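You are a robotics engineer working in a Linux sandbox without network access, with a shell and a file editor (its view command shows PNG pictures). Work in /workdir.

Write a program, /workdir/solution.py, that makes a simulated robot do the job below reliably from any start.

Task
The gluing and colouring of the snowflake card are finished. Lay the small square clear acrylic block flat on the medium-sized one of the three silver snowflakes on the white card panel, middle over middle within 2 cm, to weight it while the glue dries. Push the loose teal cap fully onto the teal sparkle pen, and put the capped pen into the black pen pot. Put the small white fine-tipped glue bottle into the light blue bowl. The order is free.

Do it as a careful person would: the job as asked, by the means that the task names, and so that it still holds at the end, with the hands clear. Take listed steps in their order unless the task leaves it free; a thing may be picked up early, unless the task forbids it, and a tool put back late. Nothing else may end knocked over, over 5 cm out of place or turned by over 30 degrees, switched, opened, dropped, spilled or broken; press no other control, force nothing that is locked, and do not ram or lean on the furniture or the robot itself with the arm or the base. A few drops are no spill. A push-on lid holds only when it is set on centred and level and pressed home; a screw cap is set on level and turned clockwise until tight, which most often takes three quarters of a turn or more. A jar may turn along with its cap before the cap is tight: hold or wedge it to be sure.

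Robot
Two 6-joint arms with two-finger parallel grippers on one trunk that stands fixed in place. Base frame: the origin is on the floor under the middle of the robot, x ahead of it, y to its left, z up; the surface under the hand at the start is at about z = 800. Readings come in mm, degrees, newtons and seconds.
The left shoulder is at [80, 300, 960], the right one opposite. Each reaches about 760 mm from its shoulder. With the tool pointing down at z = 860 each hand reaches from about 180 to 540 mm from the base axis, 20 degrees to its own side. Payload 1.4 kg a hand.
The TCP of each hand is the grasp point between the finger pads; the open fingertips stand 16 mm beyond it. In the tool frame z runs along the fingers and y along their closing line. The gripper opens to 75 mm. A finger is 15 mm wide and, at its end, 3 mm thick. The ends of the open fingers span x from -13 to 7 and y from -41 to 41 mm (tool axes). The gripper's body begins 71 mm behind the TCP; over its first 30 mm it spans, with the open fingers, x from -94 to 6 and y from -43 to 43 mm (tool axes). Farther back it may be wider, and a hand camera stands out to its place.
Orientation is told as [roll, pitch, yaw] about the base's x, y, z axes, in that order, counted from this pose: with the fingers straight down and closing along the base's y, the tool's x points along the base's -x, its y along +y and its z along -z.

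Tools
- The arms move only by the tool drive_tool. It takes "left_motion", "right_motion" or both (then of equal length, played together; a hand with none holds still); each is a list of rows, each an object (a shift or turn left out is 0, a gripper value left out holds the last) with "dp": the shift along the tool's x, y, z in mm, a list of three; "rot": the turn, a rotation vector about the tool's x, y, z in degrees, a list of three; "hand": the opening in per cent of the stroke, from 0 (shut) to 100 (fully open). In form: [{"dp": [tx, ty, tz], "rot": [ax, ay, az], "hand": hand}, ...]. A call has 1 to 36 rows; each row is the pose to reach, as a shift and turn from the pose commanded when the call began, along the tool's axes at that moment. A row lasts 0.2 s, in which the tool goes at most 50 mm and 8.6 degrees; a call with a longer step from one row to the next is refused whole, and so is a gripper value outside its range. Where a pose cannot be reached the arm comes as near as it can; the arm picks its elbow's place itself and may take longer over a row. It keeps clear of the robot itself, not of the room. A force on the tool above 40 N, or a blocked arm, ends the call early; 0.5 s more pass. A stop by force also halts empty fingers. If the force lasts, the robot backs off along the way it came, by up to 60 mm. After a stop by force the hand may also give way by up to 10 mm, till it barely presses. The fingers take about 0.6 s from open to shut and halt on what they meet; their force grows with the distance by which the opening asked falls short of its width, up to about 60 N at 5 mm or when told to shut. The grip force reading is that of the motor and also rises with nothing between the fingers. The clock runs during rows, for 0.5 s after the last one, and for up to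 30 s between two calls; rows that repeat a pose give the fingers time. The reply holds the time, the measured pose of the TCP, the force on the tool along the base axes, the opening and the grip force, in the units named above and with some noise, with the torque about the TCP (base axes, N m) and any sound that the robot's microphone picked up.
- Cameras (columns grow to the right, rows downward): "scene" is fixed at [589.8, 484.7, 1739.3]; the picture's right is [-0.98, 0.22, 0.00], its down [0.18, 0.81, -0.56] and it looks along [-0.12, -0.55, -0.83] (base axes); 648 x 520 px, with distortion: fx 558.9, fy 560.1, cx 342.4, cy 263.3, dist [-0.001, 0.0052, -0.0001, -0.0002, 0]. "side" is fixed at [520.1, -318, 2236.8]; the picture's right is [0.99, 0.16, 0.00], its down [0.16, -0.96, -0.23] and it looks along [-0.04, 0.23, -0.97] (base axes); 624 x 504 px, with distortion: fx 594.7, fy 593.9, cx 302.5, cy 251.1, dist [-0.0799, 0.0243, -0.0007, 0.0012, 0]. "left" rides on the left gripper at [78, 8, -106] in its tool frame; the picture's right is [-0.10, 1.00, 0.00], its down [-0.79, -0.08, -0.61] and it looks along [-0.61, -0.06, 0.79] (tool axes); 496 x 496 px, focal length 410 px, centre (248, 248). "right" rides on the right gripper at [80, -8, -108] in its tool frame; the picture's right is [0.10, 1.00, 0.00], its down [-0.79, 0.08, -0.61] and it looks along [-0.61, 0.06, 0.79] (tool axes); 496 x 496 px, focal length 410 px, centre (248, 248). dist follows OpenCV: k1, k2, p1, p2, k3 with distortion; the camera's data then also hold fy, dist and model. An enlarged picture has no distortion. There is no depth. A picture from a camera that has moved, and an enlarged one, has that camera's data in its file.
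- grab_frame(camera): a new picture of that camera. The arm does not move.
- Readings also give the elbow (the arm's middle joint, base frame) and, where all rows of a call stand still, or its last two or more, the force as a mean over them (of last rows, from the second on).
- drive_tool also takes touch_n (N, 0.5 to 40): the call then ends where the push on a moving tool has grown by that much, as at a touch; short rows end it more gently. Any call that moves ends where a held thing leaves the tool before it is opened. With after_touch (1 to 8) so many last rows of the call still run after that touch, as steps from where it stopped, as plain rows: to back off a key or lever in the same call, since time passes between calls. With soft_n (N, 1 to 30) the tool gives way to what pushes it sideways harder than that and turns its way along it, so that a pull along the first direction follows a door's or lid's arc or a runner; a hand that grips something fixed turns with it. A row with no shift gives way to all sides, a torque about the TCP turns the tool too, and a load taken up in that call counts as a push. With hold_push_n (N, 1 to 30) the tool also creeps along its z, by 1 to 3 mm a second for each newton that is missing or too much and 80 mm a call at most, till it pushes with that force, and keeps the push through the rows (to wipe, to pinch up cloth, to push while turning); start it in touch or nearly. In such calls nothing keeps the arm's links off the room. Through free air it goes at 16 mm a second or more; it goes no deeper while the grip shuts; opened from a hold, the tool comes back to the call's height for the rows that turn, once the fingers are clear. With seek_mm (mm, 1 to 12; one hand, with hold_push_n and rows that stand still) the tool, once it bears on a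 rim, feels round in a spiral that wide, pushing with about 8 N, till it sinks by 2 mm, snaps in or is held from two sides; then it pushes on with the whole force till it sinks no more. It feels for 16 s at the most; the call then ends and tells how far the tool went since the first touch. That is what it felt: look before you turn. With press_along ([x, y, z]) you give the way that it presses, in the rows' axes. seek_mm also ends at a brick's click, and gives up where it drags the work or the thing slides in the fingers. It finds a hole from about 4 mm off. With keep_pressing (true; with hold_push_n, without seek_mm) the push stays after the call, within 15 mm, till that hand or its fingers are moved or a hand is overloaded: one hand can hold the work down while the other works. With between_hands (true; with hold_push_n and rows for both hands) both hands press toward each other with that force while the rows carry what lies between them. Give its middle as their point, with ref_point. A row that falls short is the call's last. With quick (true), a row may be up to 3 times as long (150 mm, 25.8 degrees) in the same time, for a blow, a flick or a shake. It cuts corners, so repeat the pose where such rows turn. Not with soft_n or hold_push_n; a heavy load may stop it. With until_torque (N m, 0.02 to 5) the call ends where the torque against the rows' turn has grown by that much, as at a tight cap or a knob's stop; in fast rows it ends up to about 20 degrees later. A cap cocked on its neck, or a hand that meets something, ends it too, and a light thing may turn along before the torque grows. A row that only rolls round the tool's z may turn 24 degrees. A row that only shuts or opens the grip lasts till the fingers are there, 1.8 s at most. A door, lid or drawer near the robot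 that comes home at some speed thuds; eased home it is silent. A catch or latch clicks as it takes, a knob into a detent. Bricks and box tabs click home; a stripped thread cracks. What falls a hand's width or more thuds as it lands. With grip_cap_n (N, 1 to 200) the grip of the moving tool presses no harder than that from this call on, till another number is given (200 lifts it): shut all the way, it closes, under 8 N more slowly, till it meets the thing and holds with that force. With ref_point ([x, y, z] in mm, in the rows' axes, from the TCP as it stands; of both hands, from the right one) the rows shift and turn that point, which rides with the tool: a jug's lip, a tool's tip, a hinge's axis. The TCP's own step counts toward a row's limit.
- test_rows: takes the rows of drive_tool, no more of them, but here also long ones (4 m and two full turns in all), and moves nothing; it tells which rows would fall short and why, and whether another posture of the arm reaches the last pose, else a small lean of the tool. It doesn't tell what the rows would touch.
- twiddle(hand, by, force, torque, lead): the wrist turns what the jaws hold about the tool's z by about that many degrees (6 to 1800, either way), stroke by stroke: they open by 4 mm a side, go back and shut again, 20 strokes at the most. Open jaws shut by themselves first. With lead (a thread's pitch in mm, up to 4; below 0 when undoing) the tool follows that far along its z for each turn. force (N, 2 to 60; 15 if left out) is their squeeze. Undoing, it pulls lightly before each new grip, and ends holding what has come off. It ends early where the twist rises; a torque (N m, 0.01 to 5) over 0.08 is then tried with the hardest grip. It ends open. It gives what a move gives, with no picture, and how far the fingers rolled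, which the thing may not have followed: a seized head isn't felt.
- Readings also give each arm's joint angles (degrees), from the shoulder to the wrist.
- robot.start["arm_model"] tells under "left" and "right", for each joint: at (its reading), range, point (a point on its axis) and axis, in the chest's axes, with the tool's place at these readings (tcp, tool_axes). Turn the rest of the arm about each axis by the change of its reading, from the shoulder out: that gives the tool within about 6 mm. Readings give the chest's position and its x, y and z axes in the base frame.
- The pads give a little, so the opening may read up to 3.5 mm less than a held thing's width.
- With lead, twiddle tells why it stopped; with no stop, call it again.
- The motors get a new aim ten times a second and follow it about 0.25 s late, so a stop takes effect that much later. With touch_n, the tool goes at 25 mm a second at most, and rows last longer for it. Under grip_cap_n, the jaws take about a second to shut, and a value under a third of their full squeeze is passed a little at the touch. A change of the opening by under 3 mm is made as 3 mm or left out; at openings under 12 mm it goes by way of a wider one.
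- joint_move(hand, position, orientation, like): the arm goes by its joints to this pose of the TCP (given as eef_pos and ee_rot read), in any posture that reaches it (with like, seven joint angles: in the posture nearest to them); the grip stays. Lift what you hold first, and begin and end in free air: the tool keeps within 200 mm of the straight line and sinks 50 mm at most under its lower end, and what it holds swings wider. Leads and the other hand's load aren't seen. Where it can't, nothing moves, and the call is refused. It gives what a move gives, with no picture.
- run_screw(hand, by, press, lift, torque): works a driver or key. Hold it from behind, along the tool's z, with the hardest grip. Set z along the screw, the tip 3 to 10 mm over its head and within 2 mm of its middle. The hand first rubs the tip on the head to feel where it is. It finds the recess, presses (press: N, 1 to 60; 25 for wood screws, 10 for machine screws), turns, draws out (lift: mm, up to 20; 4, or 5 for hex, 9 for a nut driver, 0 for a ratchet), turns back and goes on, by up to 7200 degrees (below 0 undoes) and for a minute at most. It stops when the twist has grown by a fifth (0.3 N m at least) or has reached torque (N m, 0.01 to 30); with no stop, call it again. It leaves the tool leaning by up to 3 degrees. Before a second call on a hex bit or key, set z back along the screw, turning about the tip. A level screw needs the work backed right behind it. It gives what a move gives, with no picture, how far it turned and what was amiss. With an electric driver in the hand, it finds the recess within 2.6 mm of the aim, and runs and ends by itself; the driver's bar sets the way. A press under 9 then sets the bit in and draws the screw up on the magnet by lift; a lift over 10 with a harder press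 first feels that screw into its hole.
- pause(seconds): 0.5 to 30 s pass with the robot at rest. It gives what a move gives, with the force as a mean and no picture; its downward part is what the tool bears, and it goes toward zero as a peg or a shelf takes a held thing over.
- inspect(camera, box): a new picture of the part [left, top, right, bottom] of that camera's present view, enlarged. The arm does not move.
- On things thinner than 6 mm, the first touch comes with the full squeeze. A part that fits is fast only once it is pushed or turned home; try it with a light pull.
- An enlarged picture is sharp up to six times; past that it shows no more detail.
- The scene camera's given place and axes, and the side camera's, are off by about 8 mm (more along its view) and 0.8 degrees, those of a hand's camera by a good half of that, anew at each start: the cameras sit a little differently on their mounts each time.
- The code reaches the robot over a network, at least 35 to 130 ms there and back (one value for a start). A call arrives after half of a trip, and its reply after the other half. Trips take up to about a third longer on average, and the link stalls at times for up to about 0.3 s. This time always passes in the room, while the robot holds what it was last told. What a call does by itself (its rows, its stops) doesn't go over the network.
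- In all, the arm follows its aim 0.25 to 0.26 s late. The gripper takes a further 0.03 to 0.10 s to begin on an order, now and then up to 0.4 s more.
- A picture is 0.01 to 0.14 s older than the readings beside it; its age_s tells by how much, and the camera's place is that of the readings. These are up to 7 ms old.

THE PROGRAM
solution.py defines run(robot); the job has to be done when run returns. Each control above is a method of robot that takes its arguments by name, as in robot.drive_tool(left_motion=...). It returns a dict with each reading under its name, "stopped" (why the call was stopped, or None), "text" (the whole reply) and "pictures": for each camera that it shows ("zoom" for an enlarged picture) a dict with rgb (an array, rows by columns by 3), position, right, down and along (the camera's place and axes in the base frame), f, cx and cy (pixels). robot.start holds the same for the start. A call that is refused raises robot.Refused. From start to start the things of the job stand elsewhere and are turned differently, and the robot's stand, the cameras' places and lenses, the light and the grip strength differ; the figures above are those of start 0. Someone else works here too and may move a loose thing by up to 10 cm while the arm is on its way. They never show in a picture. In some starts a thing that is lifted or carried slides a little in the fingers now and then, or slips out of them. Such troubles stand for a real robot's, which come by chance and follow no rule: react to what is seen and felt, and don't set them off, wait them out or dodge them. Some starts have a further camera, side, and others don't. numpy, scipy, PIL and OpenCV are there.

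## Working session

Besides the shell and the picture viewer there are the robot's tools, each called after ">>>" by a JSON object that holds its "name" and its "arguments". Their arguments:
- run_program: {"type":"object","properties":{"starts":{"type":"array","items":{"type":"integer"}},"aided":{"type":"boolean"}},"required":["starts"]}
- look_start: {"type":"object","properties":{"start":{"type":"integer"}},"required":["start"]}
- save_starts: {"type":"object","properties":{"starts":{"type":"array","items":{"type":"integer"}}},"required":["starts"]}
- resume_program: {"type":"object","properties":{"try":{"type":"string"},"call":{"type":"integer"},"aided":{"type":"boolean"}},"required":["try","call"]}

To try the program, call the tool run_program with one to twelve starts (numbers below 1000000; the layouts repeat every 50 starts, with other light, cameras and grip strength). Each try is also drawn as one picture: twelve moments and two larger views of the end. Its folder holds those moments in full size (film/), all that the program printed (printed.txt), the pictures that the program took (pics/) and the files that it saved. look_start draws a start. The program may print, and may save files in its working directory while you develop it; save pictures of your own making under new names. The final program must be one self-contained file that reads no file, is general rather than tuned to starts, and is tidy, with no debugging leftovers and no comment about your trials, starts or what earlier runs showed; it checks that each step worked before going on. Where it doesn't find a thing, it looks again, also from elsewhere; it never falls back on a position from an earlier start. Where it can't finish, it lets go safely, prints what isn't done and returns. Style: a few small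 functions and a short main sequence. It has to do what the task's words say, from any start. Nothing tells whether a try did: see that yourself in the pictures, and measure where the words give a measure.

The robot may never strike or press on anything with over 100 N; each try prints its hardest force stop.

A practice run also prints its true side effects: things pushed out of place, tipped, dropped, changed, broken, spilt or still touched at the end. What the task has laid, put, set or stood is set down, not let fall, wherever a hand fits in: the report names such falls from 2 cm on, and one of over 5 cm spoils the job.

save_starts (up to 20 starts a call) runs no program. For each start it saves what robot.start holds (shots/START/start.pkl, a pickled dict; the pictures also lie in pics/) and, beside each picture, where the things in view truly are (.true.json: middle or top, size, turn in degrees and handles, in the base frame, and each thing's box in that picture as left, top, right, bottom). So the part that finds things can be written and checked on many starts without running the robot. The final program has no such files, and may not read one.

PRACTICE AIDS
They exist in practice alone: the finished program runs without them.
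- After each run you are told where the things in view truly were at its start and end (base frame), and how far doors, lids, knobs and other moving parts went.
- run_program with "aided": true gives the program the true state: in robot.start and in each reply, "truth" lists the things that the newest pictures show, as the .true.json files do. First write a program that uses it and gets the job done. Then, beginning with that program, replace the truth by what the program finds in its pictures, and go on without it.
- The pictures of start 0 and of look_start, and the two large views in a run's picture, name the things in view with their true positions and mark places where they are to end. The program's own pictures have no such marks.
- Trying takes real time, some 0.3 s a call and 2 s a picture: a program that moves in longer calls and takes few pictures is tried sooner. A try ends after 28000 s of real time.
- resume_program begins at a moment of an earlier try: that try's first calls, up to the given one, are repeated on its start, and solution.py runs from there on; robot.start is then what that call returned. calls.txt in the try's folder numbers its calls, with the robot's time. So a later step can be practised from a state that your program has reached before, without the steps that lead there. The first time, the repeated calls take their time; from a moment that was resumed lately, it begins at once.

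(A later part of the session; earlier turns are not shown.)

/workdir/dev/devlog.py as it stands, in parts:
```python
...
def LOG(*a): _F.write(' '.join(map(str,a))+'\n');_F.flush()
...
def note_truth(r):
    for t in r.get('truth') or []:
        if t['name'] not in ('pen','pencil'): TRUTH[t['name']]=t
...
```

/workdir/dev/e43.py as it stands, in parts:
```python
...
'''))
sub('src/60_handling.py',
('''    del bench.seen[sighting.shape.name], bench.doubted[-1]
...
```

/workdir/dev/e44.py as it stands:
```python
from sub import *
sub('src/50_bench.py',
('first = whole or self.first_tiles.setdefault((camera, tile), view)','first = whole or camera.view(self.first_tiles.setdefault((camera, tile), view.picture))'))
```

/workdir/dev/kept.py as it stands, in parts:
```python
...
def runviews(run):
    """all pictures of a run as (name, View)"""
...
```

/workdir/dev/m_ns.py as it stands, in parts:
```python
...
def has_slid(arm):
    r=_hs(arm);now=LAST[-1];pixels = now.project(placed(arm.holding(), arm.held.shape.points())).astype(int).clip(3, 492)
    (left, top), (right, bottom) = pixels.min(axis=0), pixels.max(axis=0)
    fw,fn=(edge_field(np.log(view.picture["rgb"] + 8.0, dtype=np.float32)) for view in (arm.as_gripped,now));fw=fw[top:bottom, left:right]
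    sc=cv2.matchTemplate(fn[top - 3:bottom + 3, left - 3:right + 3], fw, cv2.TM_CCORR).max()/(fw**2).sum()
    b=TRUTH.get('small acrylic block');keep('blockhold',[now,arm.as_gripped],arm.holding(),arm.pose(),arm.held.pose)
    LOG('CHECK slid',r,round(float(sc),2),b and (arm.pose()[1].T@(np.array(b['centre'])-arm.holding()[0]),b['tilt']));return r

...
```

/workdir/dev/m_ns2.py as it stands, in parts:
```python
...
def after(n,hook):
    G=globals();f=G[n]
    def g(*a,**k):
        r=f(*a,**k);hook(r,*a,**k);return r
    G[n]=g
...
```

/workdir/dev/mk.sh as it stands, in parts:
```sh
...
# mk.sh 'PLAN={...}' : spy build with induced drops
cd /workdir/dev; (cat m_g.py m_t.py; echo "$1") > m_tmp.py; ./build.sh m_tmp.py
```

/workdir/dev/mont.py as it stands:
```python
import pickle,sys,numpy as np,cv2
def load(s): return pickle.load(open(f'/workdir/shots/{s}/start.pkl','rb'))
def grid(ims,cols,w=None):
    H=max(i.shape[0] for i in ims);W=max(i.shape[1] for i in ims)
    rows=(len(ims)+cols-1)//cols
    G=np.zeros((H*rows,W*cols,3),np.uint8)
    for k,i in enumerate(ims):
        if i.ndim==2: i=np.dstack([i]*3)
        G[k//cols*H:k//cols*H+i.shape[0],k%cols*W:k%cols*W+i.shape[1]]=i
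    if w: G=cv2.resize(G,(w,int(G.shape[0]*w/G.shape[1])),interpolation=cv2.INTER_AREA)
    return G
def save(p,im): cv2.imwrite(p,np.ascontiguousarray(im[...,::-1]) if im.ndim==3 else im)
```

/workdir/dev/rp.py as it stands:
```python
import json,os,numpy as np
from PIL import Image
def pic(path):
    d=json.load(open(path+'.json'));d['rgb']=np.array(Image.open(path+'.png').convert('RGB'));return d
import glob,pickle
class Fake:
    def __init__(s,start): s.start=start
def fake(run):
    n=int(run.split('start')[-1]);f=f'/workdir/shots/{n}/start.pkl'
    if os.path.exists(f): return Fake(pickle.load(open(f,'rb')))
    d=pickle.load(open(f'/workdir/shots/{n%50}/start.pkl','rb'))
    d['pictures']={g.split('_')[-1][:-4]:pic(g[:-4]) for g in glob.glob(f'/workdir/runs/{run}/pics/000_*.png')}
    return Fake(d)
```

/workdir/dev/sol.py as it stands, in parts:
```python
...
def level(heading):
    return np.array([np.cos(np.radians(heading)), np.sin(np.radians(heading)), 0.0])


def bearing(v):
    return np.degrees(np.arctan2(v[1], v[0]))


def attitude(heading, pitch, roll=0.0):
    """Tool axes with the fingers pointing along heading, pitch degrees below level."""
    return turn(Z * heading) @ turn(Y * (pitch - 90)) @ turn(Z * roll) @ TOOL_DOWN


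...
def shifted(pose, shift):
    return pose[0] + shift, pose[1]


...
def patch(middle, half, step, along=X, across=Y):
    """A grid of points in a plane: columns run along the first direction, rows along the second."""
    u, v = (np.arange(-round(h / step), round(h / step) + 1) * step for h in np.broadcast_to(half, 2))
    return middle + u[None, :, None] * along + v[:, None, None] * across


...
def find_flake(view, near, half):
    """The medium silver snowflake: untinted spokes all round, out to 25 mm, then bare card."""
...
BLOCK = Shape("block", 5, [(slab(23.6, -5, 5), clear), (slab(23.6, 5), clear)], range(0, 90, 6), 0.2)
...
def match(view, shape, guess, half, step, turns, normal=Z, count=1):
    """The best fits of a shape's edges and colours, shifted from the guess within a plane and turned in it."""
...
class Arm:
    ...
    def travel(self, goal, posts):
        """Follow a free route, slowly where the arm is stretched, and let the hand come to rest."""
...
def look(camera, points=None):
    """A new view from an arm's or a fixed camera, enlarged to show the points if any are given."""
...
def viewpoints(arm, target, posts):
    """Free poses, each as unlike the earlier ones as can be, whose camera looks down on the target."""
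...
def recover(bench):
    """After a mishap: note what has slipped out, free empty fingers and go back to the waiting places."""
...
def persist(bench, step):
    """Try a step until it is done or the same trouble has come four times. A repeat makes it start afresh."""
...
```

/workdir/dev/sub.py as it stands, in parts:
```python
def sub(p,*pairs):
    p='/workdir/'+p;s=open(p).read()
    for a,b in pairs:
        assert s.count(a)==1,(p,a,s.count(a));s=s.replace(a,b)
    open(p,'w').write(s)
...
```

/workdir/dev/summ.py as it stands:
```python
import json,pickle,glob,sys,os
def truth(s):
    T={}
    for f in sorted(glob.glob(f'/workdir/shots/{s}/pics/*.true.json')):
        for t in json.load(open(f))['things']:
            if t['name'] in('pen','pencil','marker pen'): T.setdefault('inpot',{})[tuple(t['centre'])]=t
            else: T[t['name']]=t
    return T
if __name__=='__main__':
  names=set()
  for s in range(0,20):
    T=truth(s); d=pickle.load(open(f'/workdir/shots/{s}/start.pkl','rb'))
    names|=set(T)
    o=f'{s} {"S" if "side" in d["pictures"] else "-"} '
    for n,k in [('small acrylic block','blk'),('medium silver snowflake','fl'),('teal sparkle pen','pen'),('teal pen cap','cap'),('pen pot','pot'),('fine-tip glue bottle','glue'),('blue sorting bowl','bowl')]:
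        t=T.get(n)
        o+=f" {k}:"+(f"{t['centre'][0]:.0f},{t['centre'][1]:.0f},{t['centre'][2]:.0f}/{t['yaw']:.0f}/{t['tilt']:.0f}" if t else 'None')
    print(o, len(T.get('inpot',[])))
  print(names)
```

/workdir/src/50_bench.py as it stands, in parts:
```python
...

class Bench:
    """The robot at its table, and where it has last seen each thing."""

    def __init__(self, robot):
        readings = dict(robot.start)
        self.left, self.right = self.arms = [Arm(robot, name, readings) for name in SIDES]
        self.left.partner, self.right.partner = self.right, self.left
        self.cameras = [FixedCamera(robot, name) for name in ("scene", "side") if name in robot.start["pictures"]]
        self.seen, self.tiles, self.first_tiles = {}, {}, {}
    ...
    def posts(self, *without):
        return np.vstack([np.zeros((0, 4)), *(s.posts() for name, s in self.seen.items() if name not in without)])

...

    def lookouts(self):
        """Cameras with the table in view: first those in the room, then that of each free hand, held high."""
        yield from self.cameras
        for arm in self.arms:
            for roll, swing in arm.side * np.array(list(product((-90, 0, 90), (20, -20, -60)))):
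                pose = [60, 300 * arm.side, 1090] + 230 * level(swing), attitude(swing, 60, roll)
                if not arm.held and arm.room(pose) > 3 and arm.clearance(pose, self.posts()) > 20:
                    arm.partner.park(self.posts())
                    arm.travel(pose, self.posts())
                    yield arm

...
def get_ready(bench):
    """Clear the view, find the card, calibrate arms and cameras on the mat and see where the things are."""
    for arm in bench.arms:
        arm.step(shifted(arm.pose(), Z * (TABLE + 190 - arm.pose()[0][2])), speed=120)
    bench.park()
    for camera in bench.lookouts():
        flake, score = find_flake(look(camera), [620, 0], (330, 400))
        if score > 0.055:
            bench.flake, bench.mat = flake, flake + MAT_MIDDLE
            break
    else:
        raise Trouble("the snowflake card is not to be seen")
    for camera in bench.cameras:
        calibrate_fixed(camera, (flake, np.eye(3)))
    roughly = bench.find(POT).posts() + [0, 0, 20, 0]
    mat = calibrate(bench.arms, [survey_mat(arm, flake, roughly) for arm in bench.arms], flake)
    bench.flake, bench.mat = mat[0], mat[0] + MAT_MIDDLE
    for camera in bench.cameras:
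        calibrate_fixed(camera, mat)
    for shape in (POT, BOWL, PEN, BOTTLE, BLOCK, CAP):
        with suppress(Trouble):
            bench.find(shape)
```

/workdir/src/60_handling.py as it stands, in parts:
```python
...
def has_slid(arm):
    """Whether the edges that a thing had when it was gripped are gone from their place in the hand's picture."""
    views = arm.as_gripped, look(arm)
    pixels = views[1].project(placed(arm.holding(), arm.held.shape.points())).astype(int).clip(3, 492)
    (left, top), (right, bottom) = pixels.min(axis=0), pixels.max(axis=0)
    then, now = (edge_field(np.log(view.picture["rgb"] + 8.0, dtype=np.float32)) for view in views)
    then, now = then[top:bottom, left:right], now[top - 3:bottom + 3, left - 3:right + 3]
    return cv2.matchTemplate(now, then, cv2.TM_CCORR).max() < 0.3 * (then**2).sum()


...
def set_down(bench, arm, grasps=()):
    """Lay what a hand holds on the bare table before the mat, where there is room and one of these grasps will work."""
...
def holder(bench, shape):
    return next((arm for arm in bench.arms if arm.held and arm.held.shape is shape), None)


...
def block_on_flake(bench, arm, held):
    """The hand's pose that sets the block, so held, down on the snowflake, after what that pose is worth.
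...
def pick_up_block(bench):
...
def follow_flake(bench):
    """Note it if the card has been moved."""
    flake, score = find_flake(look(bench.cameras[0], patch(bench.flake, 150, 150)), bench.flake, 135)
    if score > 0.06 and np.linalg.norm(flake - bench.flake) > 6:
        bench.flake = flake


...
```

View /workdir/v/k54.png

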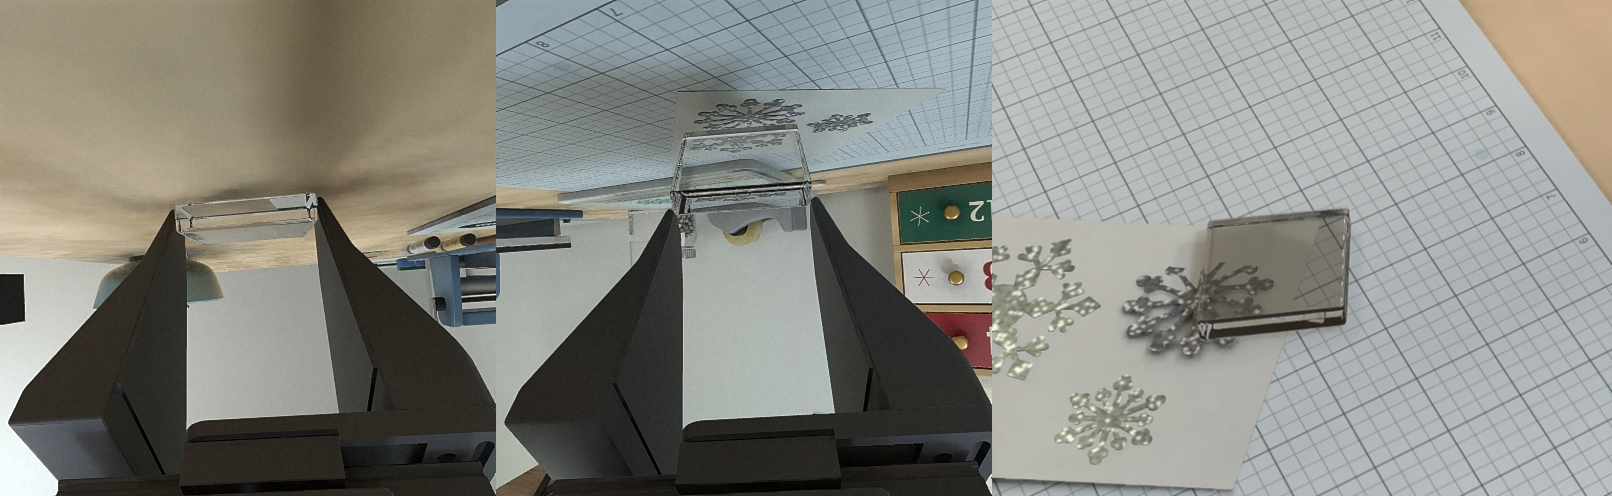

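```bash
cd /workdir; cat > dev/t_slid.py <<'E'
import glob,re,numpy as np
from summ import truth
R=[]
for f in sorted(glob.glob('/workdir/runs/0[4-6]*/log.txt')):
    L=open(f).read().split('\n');run=f.split('/')[-2]
    for i,l in enumerate(L):
        m=re.match(r'\d+s lift block@\[([^\]]+)\]/([-\d]+):\S+ (\w+) h(\d+) p(\d+) a([-\d.]+)',l)
        if not m: continue
        g=[x for x in L[max(0,i-4):i] if x.startswith('  grip')]
        if not g: continue
        g=re.match(r'  grip \w+ ([\d.]+) ([\d.]+) \[([^\]]+)\]',g[-1])
        out='?'
        for x in L[i+1:i+9]:
            k=re.match(r'CHECK slid (\w+) ([\d.]+) \(array\(\[([^\]]+)\]\), (\d+)\)',x)
            if k: out=f'tilt {k[4]} sc {k[2]} off {np.array(k[3].split(","),float).round()}';break
            if 'left the tool' in x: out='DROP';break
        R.append((float(m[6]),int(m[5]),run,m[3],g[1],g[2],np.array(g[3].split(),float)[2],out))
R.sort()
import collections
print(collections.Counter((r[0],r[1]) for r in R))
for r in R:
    if r[0]<=-20 or 'DROP' in r[-1] or (r[-1].startswith('tilt') and int(r[-1].split()[1])>5): print(*r)
E
cd dev; python3 t_slid.py
```

```text
Counter({(-20.0, 42): 88, (0.0, 42): 42, (0.0, 52): 25, (0.0, 46): 19, (0.0, 60): 8, (-7.0, 42): 4, (-7.0, 46): 1, (0.0, 37): 1})
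-20.0 42 041_start50 left 47.0 26.9 817.4 ?
-20.0 42 042_start32 left 46.9 30.7 817.7 ?
-20.0 42 042_start32 left 47.0 30.5 817.5 ?
-20.0 42 042_start32 left 47.0 30.6 817.6 ?
-20.0 42 042_start32 left 47.0 31.2 817.3 ?
-20.0 42 042_start32 left 47.0 31.3 817.3 ?
-20.0 42 042_start50 left 47.0 25.7 816.4 ?
-20.0 42 042_start50 left 47.0 27.5 815.5 DROP
-20.0 42 042_start50 left 47.0 27.6 816.2 DROP
-20.0 42 042_start50 left 47.0 27.9 816.5 ?
-20.0 42 042_start50 left 47.0 28.0 817.7 ?
-20.0 42 043_start3 left 46.8 28.4 817.2 ?
-20.0 42 043_start3 left 47.0 25.6 817.0 ?
-20.0 42 043_start3 left 47.0 25.6 817.2 ?
-20.0 42 043_start3 left 47.0 25.8 817.3 ?
-20.0 42 043_start3 left 47.0 26.1 817.3 ?
-20.0 42 043_start3 left 47.0 26.2 817.0 ?
-20.0 42 043_start3 left 47.0 26.7 817.4 ?
-20.0 42 043_start33 left 46.9 30.2 816.9 ?
-20.0 42 043_start33 left 46.9 30.4 816.0 ?
-20.0 42 043_start33 left 46.9 30.5 816.7 ?
-20.0 42 043_start33 left 46.9 30.6 816.4 ?
-20.0 42 043_start33 left 46.9 30.6 816.8 ?
-20.0 42 043_start33 left 46.9 31.1 816.2 ?
-20.0 42 043_start50 left 47.0 26.2 816.4 ?
-20.0 42 043_start50 left 47.0 26.7 816.9 ?
-20.0 42 043_start50 left 47.0 27.4 816.2 ?
-20.0 42 043_start50 left 47.0 27.4 816.9 ?
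-20.0 42 043_start50 left 47.0 27.5 816.8 ?
-20.0 42 043_start50 left 47.0 27.6 816.6 ?
-20.0 42 043_start50 left 47.0 28.1 816.5 ?
-20.0 42 044_start50 left 47.0 28.4 816.6 tilt 174 sc 0.68 off [-0. -4. -3.]
-20.0 42 045_start60 left 47.0 27.0 816.4 tilt 6 sc 0.68 off [ 1. -3.  1.]
-20.0 42 045_start61 left 47.0 26.0 815.9 tilt 9 sc 0.54 off [ 3. -2. -4.]
-20.0 42 045_start65 left 47.2 27.2 816.9 tilt 6 sc 0.69 off [ 1. -4. -1.]
-20.0 42 046_start74 left 46.9 26.6 816.0 tilt 6 sc 0.57 off [ 2. -4. -2.]
-20.0 42 046_start75 left 47.0 28.3 816.1 tilt 10 sc 0.78 off [ 1. -4. -5.]
-20.0 42 046_start76 left 46.9 26.9 817.1 tilt 8 sc 0.76 off [ 1. -3. -2.]
-20.0 42 047_start79 left 47.0 27.0 816.4 tilt 6 sc 0.64 off [-1. -4.  1.]
-20.0 42 047_start82 left 46.9 31.1 817.2 tilt 6 sc 0.68 off [ 2. -1. -5.]
-20.0 42 047_start83 left 47.2 31.4 817.3 tilt 6 sc 0.55 off [ 3. -1. -4.]
-20.0 42 047_start86 left 47.0 26.0 816.9 tilt 5 sc 0.58 off [ 4. -4. -4.]
-20.0 42 047_start86 left 47.0 26.1 816.8 tilt 19 sc 0.25 off [12. -5.  5.]
-20.0 42 047_start87 right 46.9 29.3 816.8 tilt 6 sc 0.57 off [ 1.  5. -1.]
-20.0 42 050_start33 left 46.9 30.7 818.4 tilt 6 sc 0.5 off [ 2. -1. -4.]
-20.0 42 050_start83 left 46.8 30.8 816.7 tilt 6 sc 0.52 off [ 3. -2. -5.]
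-20.0 42 051_start129 left 47.0 26.7 816.2 tilt 6 sc 0.67 off [-1. -4. -2.]
-20.0 42 051_start133 left 47.0 30.4 816.5 tilt 6 sc 0.48 off [ 1. -0. -3.]
-20.0 42 051_start137 right 47.1 26.8 817.1 tilt 6 sc 0.66 off [-0.  6. -0.]
-20.0 42 051_start79 left 47.0 27.1 815.6 tilt 6 sc 0.59 off [-3. -2.  2.]
-20.0 42 051_start79 left 47.0 27.2 815.3 DROP
-20.0 42 051_start87 right 46.9 29.6 817.6 tilt 5 sc 0.51 off [0. 6. 1.]
-20.0 42 057_start100 left 47.0 28.2 817.2 tilt 6 sc 0.67 off [ 1. -3. -2.]
-20.0 42 057_start102 right 47.0 28.5 816.9 tilt 6 sc 0.6 off [ 2.  3. -4.]
-20.0 42 057_start103 left 47.0 26.7 817.0 tilt 6 sc 0.47 off [ 2. -3. -2.]
-20.0 42 057_start129 left 47.0 27.1 814.7 tilt 6 sc 0.65 off [-3. -4.  2.]
-20.0 42 057_start133 left 46.8 30.4 816.4 tilt 6 sc 0.54 off [ 2. -1. -3.]
-20.0 42 057_start79 left 47.0 27.1 815.5 tilt 7 sc 0.6 off [-1. -4.  1.]
-20.0 42 057_start87 right 46.9 26.8 816.5 tilt 6 sc 0.6 off [-0.  5.  0.]
-20.0 42 058_start110 left 47.0 27.2 817.6 tilt 6 sc 0.56 off [ 1. -3.  2.]
-20.0 42 058_start111 left 47.1 28.3 817.2 tilt 10 sc 0.56 off [ 6. -2. -6.]
-20.0 42 058_start115 left 47.0 26.9 816.6 tilt 6 sc 0.62 off [ 1. -3. -2.]
-20.0 42 058_start115 left 47.0 27.3 816.9 DROP
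-20.0 42 058_start129 left 47.0 27.2 815.4 tilt 7 sc 0.65 off [-2. -3.  1.]
-20.0 42 059_start111 left 47.1 26.4 816.3 tilt 12 sc 0.54 off [ 4. -3. -6.]
-20.0 42 059_start124 left 47.1 26.7 816.6 tilt 6 sc 0.52 off [ 3. -3. -2.]
-20.0 42 059_start125 left 47.0 26.6 816.9 tilt 8 sc 0.57 off [ 2. -3.  2.]
-20.0 42 059_start161 left 46.9 27.8 816.5 tilt 12 sc 0.53 off [ 2. -3. -5.]
-20.0 42 060_start126 left 47.0 27.2 816.9 DROP
-20.0 42 060_start126 right 47.0 27.1 819.0 tilt 6 sc 0.65 off [ 3. -1.  1.]
-20.0 42 060_start132 left 46.9 30.9 816.9 tilt 6 sc 0.56 off [ 3. -4. -5.]
-20.0 42 060_start136 right 47.2 26.1 817.0 tilt 10 sc 0.66 off [ 4.  2. -6.]
-20.0 42 060_start150 left 47.0 26.4 817.0 tilt 6 sc 0.68 off [ 2. -3. -3.]
-20.0 42 060_start152 right 47.0 27.2 817.3 tilt 5 sc 0.58 off [-0.  3.  1.]
-20.0 42 060_start153 left 47.0 26.8 817.3 tilt 6 sc 0.55 off [ 1. -3. -2.]
-20.0 42 061_start124 left 47.1 27.1 816.6 tilt 6 sc 0.54 off [ 2. -3. -2.]
-20.0 42 061_start136 left 47.2 26.5 816.2 tilt 6 sc 0.67 off [ 1. -6. -2.]
-20.0 42 061_start160 left 46.8 26.6 817.2 tilt 6 sc 0.62 off [-2. -4.  4.]
-20.0 42 062_start111 left 47.1 27.1 817.9 tilt 12 sc 0.59 off [ 4. -3. -6.]
-20.0 42 062_start124 left 47.1 26.9 816.6 tilt 26 sc 0.24 off [16. -3.  3.]
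-20.0 42 062_start124 left 47.1 27.3 816.9 tilt 6 sc 0.66 off [ 1. -3. -3.]
-20.0 42 062_start126 right 47.0 26.9 816.5 tilt 28 sc 0.28 off [16.  3.  5.]
-20.0 42 062_start126 right 47.0 27.0 816.6 tilt 8 sc 0.61 off [ 1.  3. -3.]
-20.0 42 062_start136 left 47.2 25.9 815.9 tilt 39 sc 0.32 off [21. -5.  8.]
-20.0 42 062_start137 right 47.1 26.5 816.6 tilt 6 sc 0.6 off [ 0.  5. -0.]
-20.0 42 062_start33 left 46.9 30.6 816.4 DROP
-20.0 42 062_start33 left 46.9 30.7 819.7 tilt 6 sc 0.5 off [ 2. -2. -2.]
-20.0 42 062_start74 left 46.9 27.1 816.7 tilt 6 sc 0.66 off [ 2. -3. -4.]
-7.0 42 045_start57 left 47.0 26.4 818.2 tilt 6 sc 0.68 off [ 2. -4. -4.]
-7.0 42 047_start85 left 46.9 26.2 815.3 tilt 6 sc 0.62 off [-1. -3.  2.]
-7.0 42 050_start105 left 46.8 26.1 817.1 tilt 6 sc 0.57 off [ 1. -4. -1.]
-7.0 42 051_start105 left 47.1 26.3 817.0 tilt 6 sc 0.58 off [ 1. -3. -1.]
0.0 42 057_start105 left 46.8 26.4 818.3 tilt 8 sc 0.52 off [ 1. -3. -0.]
0.0 42 058_start107 left 46.9 27.0 816.1 tilt 8 sc 0.58 off [ 3. -4. -2.]
0.0 42 060_start135 left 46.9 26.6 816.2 tilt 8 sc 0.48 off [-0. -4. -0.]
0.0 42 061_start155 left 46.9 26.4 817.0 tilt 8 sc 0.61 off [-0. -4. -0.]
0.0 42 061_start157 left 46.8 27.2 818.2 tilt 8 sc 0.49 off [ 2. -3. -4.]
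```

```bash
cd /workdir; grep -h "^BLOCK = " runs/0*/solution.py | sort | uniq -c; grep -h "squeeze: float" runs/0*/solution.py | sort | uniq -c; cat dev/m_blk.py | tail -30
```

```text
    238 BLOCK = Shape("block", 5, [(slab(23.6, -5, 5), clear), (slab(23.6, 5), clear)], range(0, 90, 6), 0.2)
    209     squeeze: float = 30  # newtons
def block_log(bench):
    G=globals();rb=bench.left.robot
    def tr(tag,arm):
        TRUTH.clear();note_truth(rb.grab_frame(camera='scene'));b,f=TRUTH.get('small acrylic block'),TRUTH.get('medium silver snowflake')
        h=level(bearing(arm.pose()[1][:,2]));A=np.array([h,np.cross(Z,h),Z]);low=placed(arm.holding(),BLOCK.points())[:,2].min() if arm.held else 0
        LOG('  BLK',tag,'est',A@((arm.holding()[0] if arm.held else arm.pose()[0])-bench.flake),'low',round(low-CARD,1),'true',b and (A@(np.array(b['centre'])-bench.flake),b['tilt'],b['foot_top_z'][0]-CARD),'flake',f and (A@(np.array(f['centre'])-bench.flake),f['tilt']),
            'F',A@arm.readings[arm.name+'_force'],'q',solve_joints(arm.side,arm.read_pose())[0].round(),'pitch',round(np.degrees(np.arcsin(-arm.pose()[1][2,2])),1))
    st=Arm.step
    def step(s,goal,speed=60):
        st(s,goal,speed)
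        if s.held and s.held.shape is BLOCK and np.linalg.norm(s.holding()[0]-bench.flake)<60: tr(f'step{speed}',s)
    Arm.step=step
    lg=G['let_go']
    def let_go(arm,*a,**k):
        blk=arm.held.shape is BLOCK
        if blk:
            p=block_on_flake(bench,arm,arm.held.pose)[1];c=compose(p,arm.held.pose)
            LOG('  BLK plan',arm.name,'short',round(np.linalg.norm((c[0]-bench.flake)[:2]),1),'z',round(c[0][2]-809,1),'tilt',round(np.degrees(np.arccos(c[1][2,2])),1),'pitch',round(np.degrees(np.arcsin(-p[1][2,2])),1),'room',round(arm.room(p),1),'shift',arm.errors[21:])
        lg(arm,*a,**k)
        if blk: tr('after',arm)
    G['let_go']=let_go
```

```bash
cd /workdir; sed -n '/CHECK slid/,$p' runs/062_start111/log.txt | head -14 | cut -c1-170; sed -n '/CHECK slid/,$p' runs/062_start17/log.txt | head; cat > dev/t_after.py <<'E'
from kept import *
import re,os
out=[]
for d in sorted(glob.glob('/workdir/runs/05[7-9]*')+glob.glob('/workdir/runs/06*')):
    run=d.split('/')[-1];L=open(d+'/log.txt').read()
    m=re.findall(r'CHECK block ([\d.]+) seen \[([^\]]+)\] true \[([^\]]+)\]',L)
    if not os.path.exists(d+'/state.pkl'): continue
    b,names,get=runviews(run)
    if run=='062_start111':
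        k=[i for i,n in enumerate(names) if 'left' in n];idx=None
        for i in range(len(names)-1,0,-1):
            p=json.load(open(f'{d}/pics/{names[i]}.json'))
            if p.get('time',0) and p['time']<711 and 'zoom' in names[i]: idx=i;break
        print(run,idx,list(p))
        if idx is None: continue
        sel=names[idx-2:idx+1];true=np.array([-10,1,5.])
    elif not m: continue
    else: sel=names[-3:];true=np.array(m[-1][2].split(),float)
    vs=[get(n) for n in sel]
    out.append((run,vs,b.flake,true))
pickle.dump(out,open('/tmp/after.pkl','wb'))
for run,vs,flake,true in out:
    f,s=find_flake(vs[0],flake,62);f2,s2=find_flake(vs[1],flake,62)
    print(run,(f-flake)[:2],round(s,3),(f2-flake)[:2],round(s2,3),true)
E
timeout 550 python3 dev/t_after.py
```

```text
CHECK slid False 0.59 (array([ 3.8, -3.2, -5.5]), 12)
  flake [-1.  2.  0.] 0.071
  blockfit [-10.    1.7   5. ] 0.11
  blockfit [-20.9   9.1   5. ] 0.07
  blockfit [-18.3   2.1   5. ] 0.51
  blockfit [-18.3   2.1   5. ] 0.54
710s PRINT Setback: the block is not seen at rest in the middle of the snowflake.
  flake [-1.  2.  0.] 0.074
  blockfit [-10.    1.5   5. ] 0.08
717s inspect scene block@[713.6 104.  809. ]/72:0.54 ->  cpu0.1
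722s inspect left block@[744.3 397.5 805. ]/4:0.28 -> block@[743.9 397.  805. ]/3:0.30 cpu0.2
722s inspect left block@[745.4 359.4 805. ]/2:0.24 -> block@[744.9 359.4 805. ]/2:0.27 cpu0.2
729s inspect left block@[638.4 -87.5 809. ]/-2:0.21 ->  cpu0.2
729s inspect left block@[638.4  -3.  809. ]/-1:0.20 ->  cpu0.2
CHECK slid False 0.57 (array([ 1.3, -1.7, -0.7]), 0)
  flake [-1.  3.  0.] 0.082
  blockfit [ 4.1 -5.8  5. ] 0.09
  blockfit [-9.6 12.5  5. ] 0.43
  blockfit [-9.6 12.5  5. ] 0.47
CHECK block 0.47 seen [-9.6 12.5  5. ] true [0. 0. 5.]
== lay_block_on_flake 533s [ -2. -33. 108.  72. 100. -74.] [-14. -28. 108.  64.  80.  -8.]
533s PRINT Done.
062_start111 None ['position', 'right', 'down', 'along', 'f', 'cx', 'cy', 'age_s']
057_start100 [-1. -3.] 0.049 [ 50. -47.] 0.041 [-3.  0.  5.]
057_start101 [-1.  0.] 0.047 [42. 30.] 0.042 [-2. -1.  5.]
057_start102 [43. 30.] 0.044 [43. 30.] 0.043 [-9. -3.  5.]
057_start103 [ 48. -31.] 0.041 [ 49. -32.] 0.043 [-5.  0.  5.]
057_start104 [-1. -1.] 0.073 [-1. -1.] 0.063 [-3. -3.  5.]
057_start105 [ 50. -48.] 0.039 [ 50. -48.] 0.04 [-4.  1.  5.]
057_start106 [-1. -2.] 0.069 [-1. -2.] 0.056 [ 2. -2.  5.]
057_start129 [ 49. -32.] 0.043 [ 49. -32.] 0.045 [ 0. -3.  5.]
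057_start133 [ 0. -1.] 0.075 [ 0. -2.] 0.064 [-7.  4.  5.]
057_start34 [-2.  1.] 0.049 [ 52. -43.] 0.044 [-1.  1.  5.]
057_start79 [ 49. -32.] 0.039 [ 49. -32.] 0.04 [ 1. -1.  5.]
057_start87 [43. 30.] 0.031 [ 50. -47.] 0.031 [-2. -2.  5.]
058_start107 [ 38. -51.] 0.031 [-39.  60.] 0.032 [-7.  2.  5.]
058_start108 [ 0. -2.] 0.049 [42. 30.] 0.045 [-3.  1.  5.]
058_start109 [ 49. -47.] 0.042 [ 49. -47.] 0.042 [3. 3. 5.]
058_start110 [-1.  2.] 0.04 [-1.  2.] 0.04 [-3.  2.  5.]
058_start113 [42. 31.] 0.049 [42. 31.] 0.043 [-4.  1.  5.]
058_start114 [-2.  1.] 0.054 [-2.  1.] 0.049 [4. 1. 5.]
058_start115 [ 49. -46.] 0.043 [ 45. -35.] 0.042 [-4.  2.  5.]
058_start117 [ 50. -47.] 0.036 [ 53. -43.] 0.038 [2. 0. 5.]
058_start118 [-2.  1.] 0.066 [-2.  1.] 0.058 [ 3. -2.  5.]
058_start119 [0. 3.] 0.058 [42. 30.] 0.053 [ 0. -2.  5.]
058_start129 [42. 31.] 0.041 [ 48. -31.] 0.04 [-1.  0.  5.]
059_start111 [-1.  2.] 0.079 [-1.  2.] 0.089 [-10.   0.   5.]
059_start119 [0. 3.] 0.054 [42. 30.] 0.052 [ 0. -2.  5.]
059_start120 [-2.  1.] 0.058 [-2.  1.] 0.053 [ 4. -2.  5.]
059_start121 [-2. -1.] 0.053 [-2. -1.] 0.043 [1. 0. 5.]
059_start123 [-2. -4.] 0.061 [ 48. -32.] 0.044 [ 1. -2.  5.]
059_start124 [42. 30.] 0.045 [ 4. -3.] 0.054 [-5.  2.  5.]
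059_start125 [-1.  1.] 0.063 [-1.  1.] 0.079 [-7.  2.  5.]
059_start161 [0. 2.] 0.068 [-1.  2.] 0.093 [-7.  1.  5.]
060_start126 [ 2. -2.] 0.075 [ 2. -2.] 0.059 [-5. -4.  5.]
060_start128 [ 49. -47.] 0.04 [ 49. -47.] 0.038 [-2. -1.  5.]
060_start131 [-2. -1.] 0.066 [-2. -1.] 0.059 [ 1. -2.  5.]
060_start132 [43. 30.] 0.054 [43. 30.] 0.048 [-8.  2.  5.]
060_start135 [ 50. -46.] 0.046 [ 50. -46.] 0.044 [-5.  0.  5.]
060_start136 [-1. -3.] 0.077 [-1. -3.] 0.065 [-12.  -4.   5.]
060_start138 [ 50. -46.] 0.042 [ 52. -42.] 0.042 [-5.  0.  5.]
060_start139 [42. 30.] 0.04 [ 49. -32.] 0.04 [ 4. -3.  5.]
060_start150 [ 53. -44.] 0.039 [ 53. -44.] 0.04 [-7.  2.  5.]
060_start152 [-1. -1.] 0.063 [-1. -1.] 0.054 [-4. -1.  5.]
060_start153 [ 52. -43.] 0.037 [-1.  2.] 0.058 [-4.  1.  5.]
060_start154 [ 49. -47.] 0.041 [ 48. -32.] 0.04 [-2.  0.  5.]
061_start124 [ 4. -3.] 0.049 [ 52. -44.] 0.043 [-5.  0.  5.]
061_start136 [ 0. -4.] 0.048 [ 46. -36.] 0.04 [-6.  1.  5.]
061_start154 [ 39. -22.] 0.041 [ 39. -22.] 0.041 [-2. -2.  5.]
061_start155 [-1.  2.] 0.05 [-1.  2.] 0.043 [-3.  0.  5.]
061_start156 [ 50. -48.] 0.039 [ 50. -48.] 0.036 [-3. -1.  5.]
061_start157 [ 5. -3.] 0.04 [ 5. -4.] 0.041 [-7.  2.  5.]
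061_start158 [-1. -1.] 0.05 [ 49. -47.] 0.043 [0. 0. 5.]
061_start159 [-1.  3.] 0.077 [-1.  3.] 0.098 [2. 1. 5.]
061_start160 [ 49. -32.] 0.046 [ 48. -31.] 0.049 [ 2. -3.  5.]
061_start162 [ 44. -36.] 0.041 [ 44. -36.] 0.044 [-2.  0.  5.]
061_start70 [-1. -2.] 0.058 [-1. -3.] 0.047 [ 1. -1.  5.]
061_start78 [-1. -3.] 0.058 [-1. -3.] 0.046 [-1. -4.  5.]
062_start124 [ 4. -3.] 0.064 [ 4. -3.] 0.049 [-6.  1.  5.]
062_start126 [ 2. -2.] 0.054 [ 2. -2.] 0.042 [-4.  0.  5.]
062_start136 [ 24. -11.] 0.059 [ 25. -11.] 0.063 [-25.   7.   4.]
062_start137 [ 3. -3.] 0.049 [43. 30.] 0.045 [-4. -1.  5.]
062_start139 [ 49. -32.] 0.041 [42. 30.] 0.038 [ 5. -2.  5.]
062_start154 [ 49. -47.] 0.04 [ 39. -22.] 0.042 [-2. -2.  5.]
062_start17 [-1.  3.] 0.081 [ 40. -34.] 0.052 [0. 0. 5.]
062_start21 [41. 31.] 0.042 [ 57. -44.] 0.031 [1. 0. 5.]
062_start33 [ 53. -32.] 0.047 [ 53. -32.] 0.045 [-8. -1.  5.]
062_start74 [ 3. -3.] 0.07 [ 3. -3.] 0.058 [-7.  0.  5.]
062_start9 [ 48. -33.] 0.048 [ 44. -36.] 0.047 [0. 1. 5.]
```

```bash
cd /workdir
cat > /tmp/e3.py <<'E'
import sys;sys.path.insert(0,'/workdir/dev')
from sub import sub
sub('src/60_handling.py',('''.max() < 0.3 * (then**2).sum()''','''.max() < 0.43 * (then**2).sum()'''),
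('''    """Note it if the card has been moved."""
    flake, score = find_flake(look(bench.cameras[0], patch(bench.flake, 150, 150)), bench.flake, 135)
    if score > 0.06 and np.linalg.norm(flake - bench.flake) > 6:
''','''    """Note it if the card has been moved. Close by, a fainter match will do, as the block may cover a part."""
    flake, score = find_flake(look(bench.cameras[0], patch(bench.flake, 150, 150)), bench.flake, 135)
    moved = np.linalg.norm(flake - bench.flake)
    if moved > 6 and score > 0.043 + min(moved, 80) / 2500:
'''),
('''    for camera in bench.lookouts():
        view = look(camera, patch(laid[0], 80, 80))''','''    for camera in bench.lookouts(bench.flake):
        view = look(camera, patch(laid[0], 80, 80))'''))
sub('src/50_bench.py',('''    def lookouts(self):
        """Cameras with the table in view: first those in the room, then that of each free hand, held high."""
        yield from self.cameras
        for arm in self.arms:
            for roll, swing in arm.side * np.array(list(product((-90, 0, 90), (20, -20, -60)))):
                pose = [60, 300 * arm.side, 1090] + 230 * level(swing), attitude(swing, 60, roll)
                if not arm.held''','''    def lookouts(self, target=None):
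        """Cameras with the target or the table in view: first those in the room, then that of each free hand."""
        yield from self.cameras
        for arm in self.arms:
            for pose in overlooks(arm) if target is None else islice(viewpoints(arm, target, self.posts()), 3):
                if not arm.held'''),
('''class Bench:''','''def overlooks(arm):
    """High poses from which a hand's camera sees, bit by bit, all of the table that the arms reach."""
    for roll, swing in arm.side * np.array(list(product((-90, 0, 90), (20, -20, -60)))):
        yield [60, 300 * arm.side, 1090] + 230 * level(swing), attitude(swing, 60, roll)


class Bench:'''))
E
python3 /tmp/e3.py
(cat dev/m_g.py; cat <<'E'

def _run(robot):
    bench=Bench(robot);persist(bench,get_ready)
    def once(bench):
        arm=holder(bench,BLOCK) or pick_up_block(bench)
        pose=block_on_flake(bench,arm,arm.held.pose)[1]
        arm.travel(shifted(pose,35*Z-20*level(bearing(pose[1][:,2]))),bench.posts())
        note_truth(arm.robot.grab_frame(camera='scene'));has_slid(arm);set_down(bench,arm)
    for k in range(8):
        BLOCK.squeeze=(200,30)[k%2];LOG('PRINT force',BLOCK.squeeze)
        try: once(bench)
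        except Exception as t:
            LOG('PRINT trouble',t)
            with suppress(Exception): recover(bench)
E
) > dev/m_u.py; dev/build.sh m_u.py
```

```text
UNDEFINED tweak in run
```

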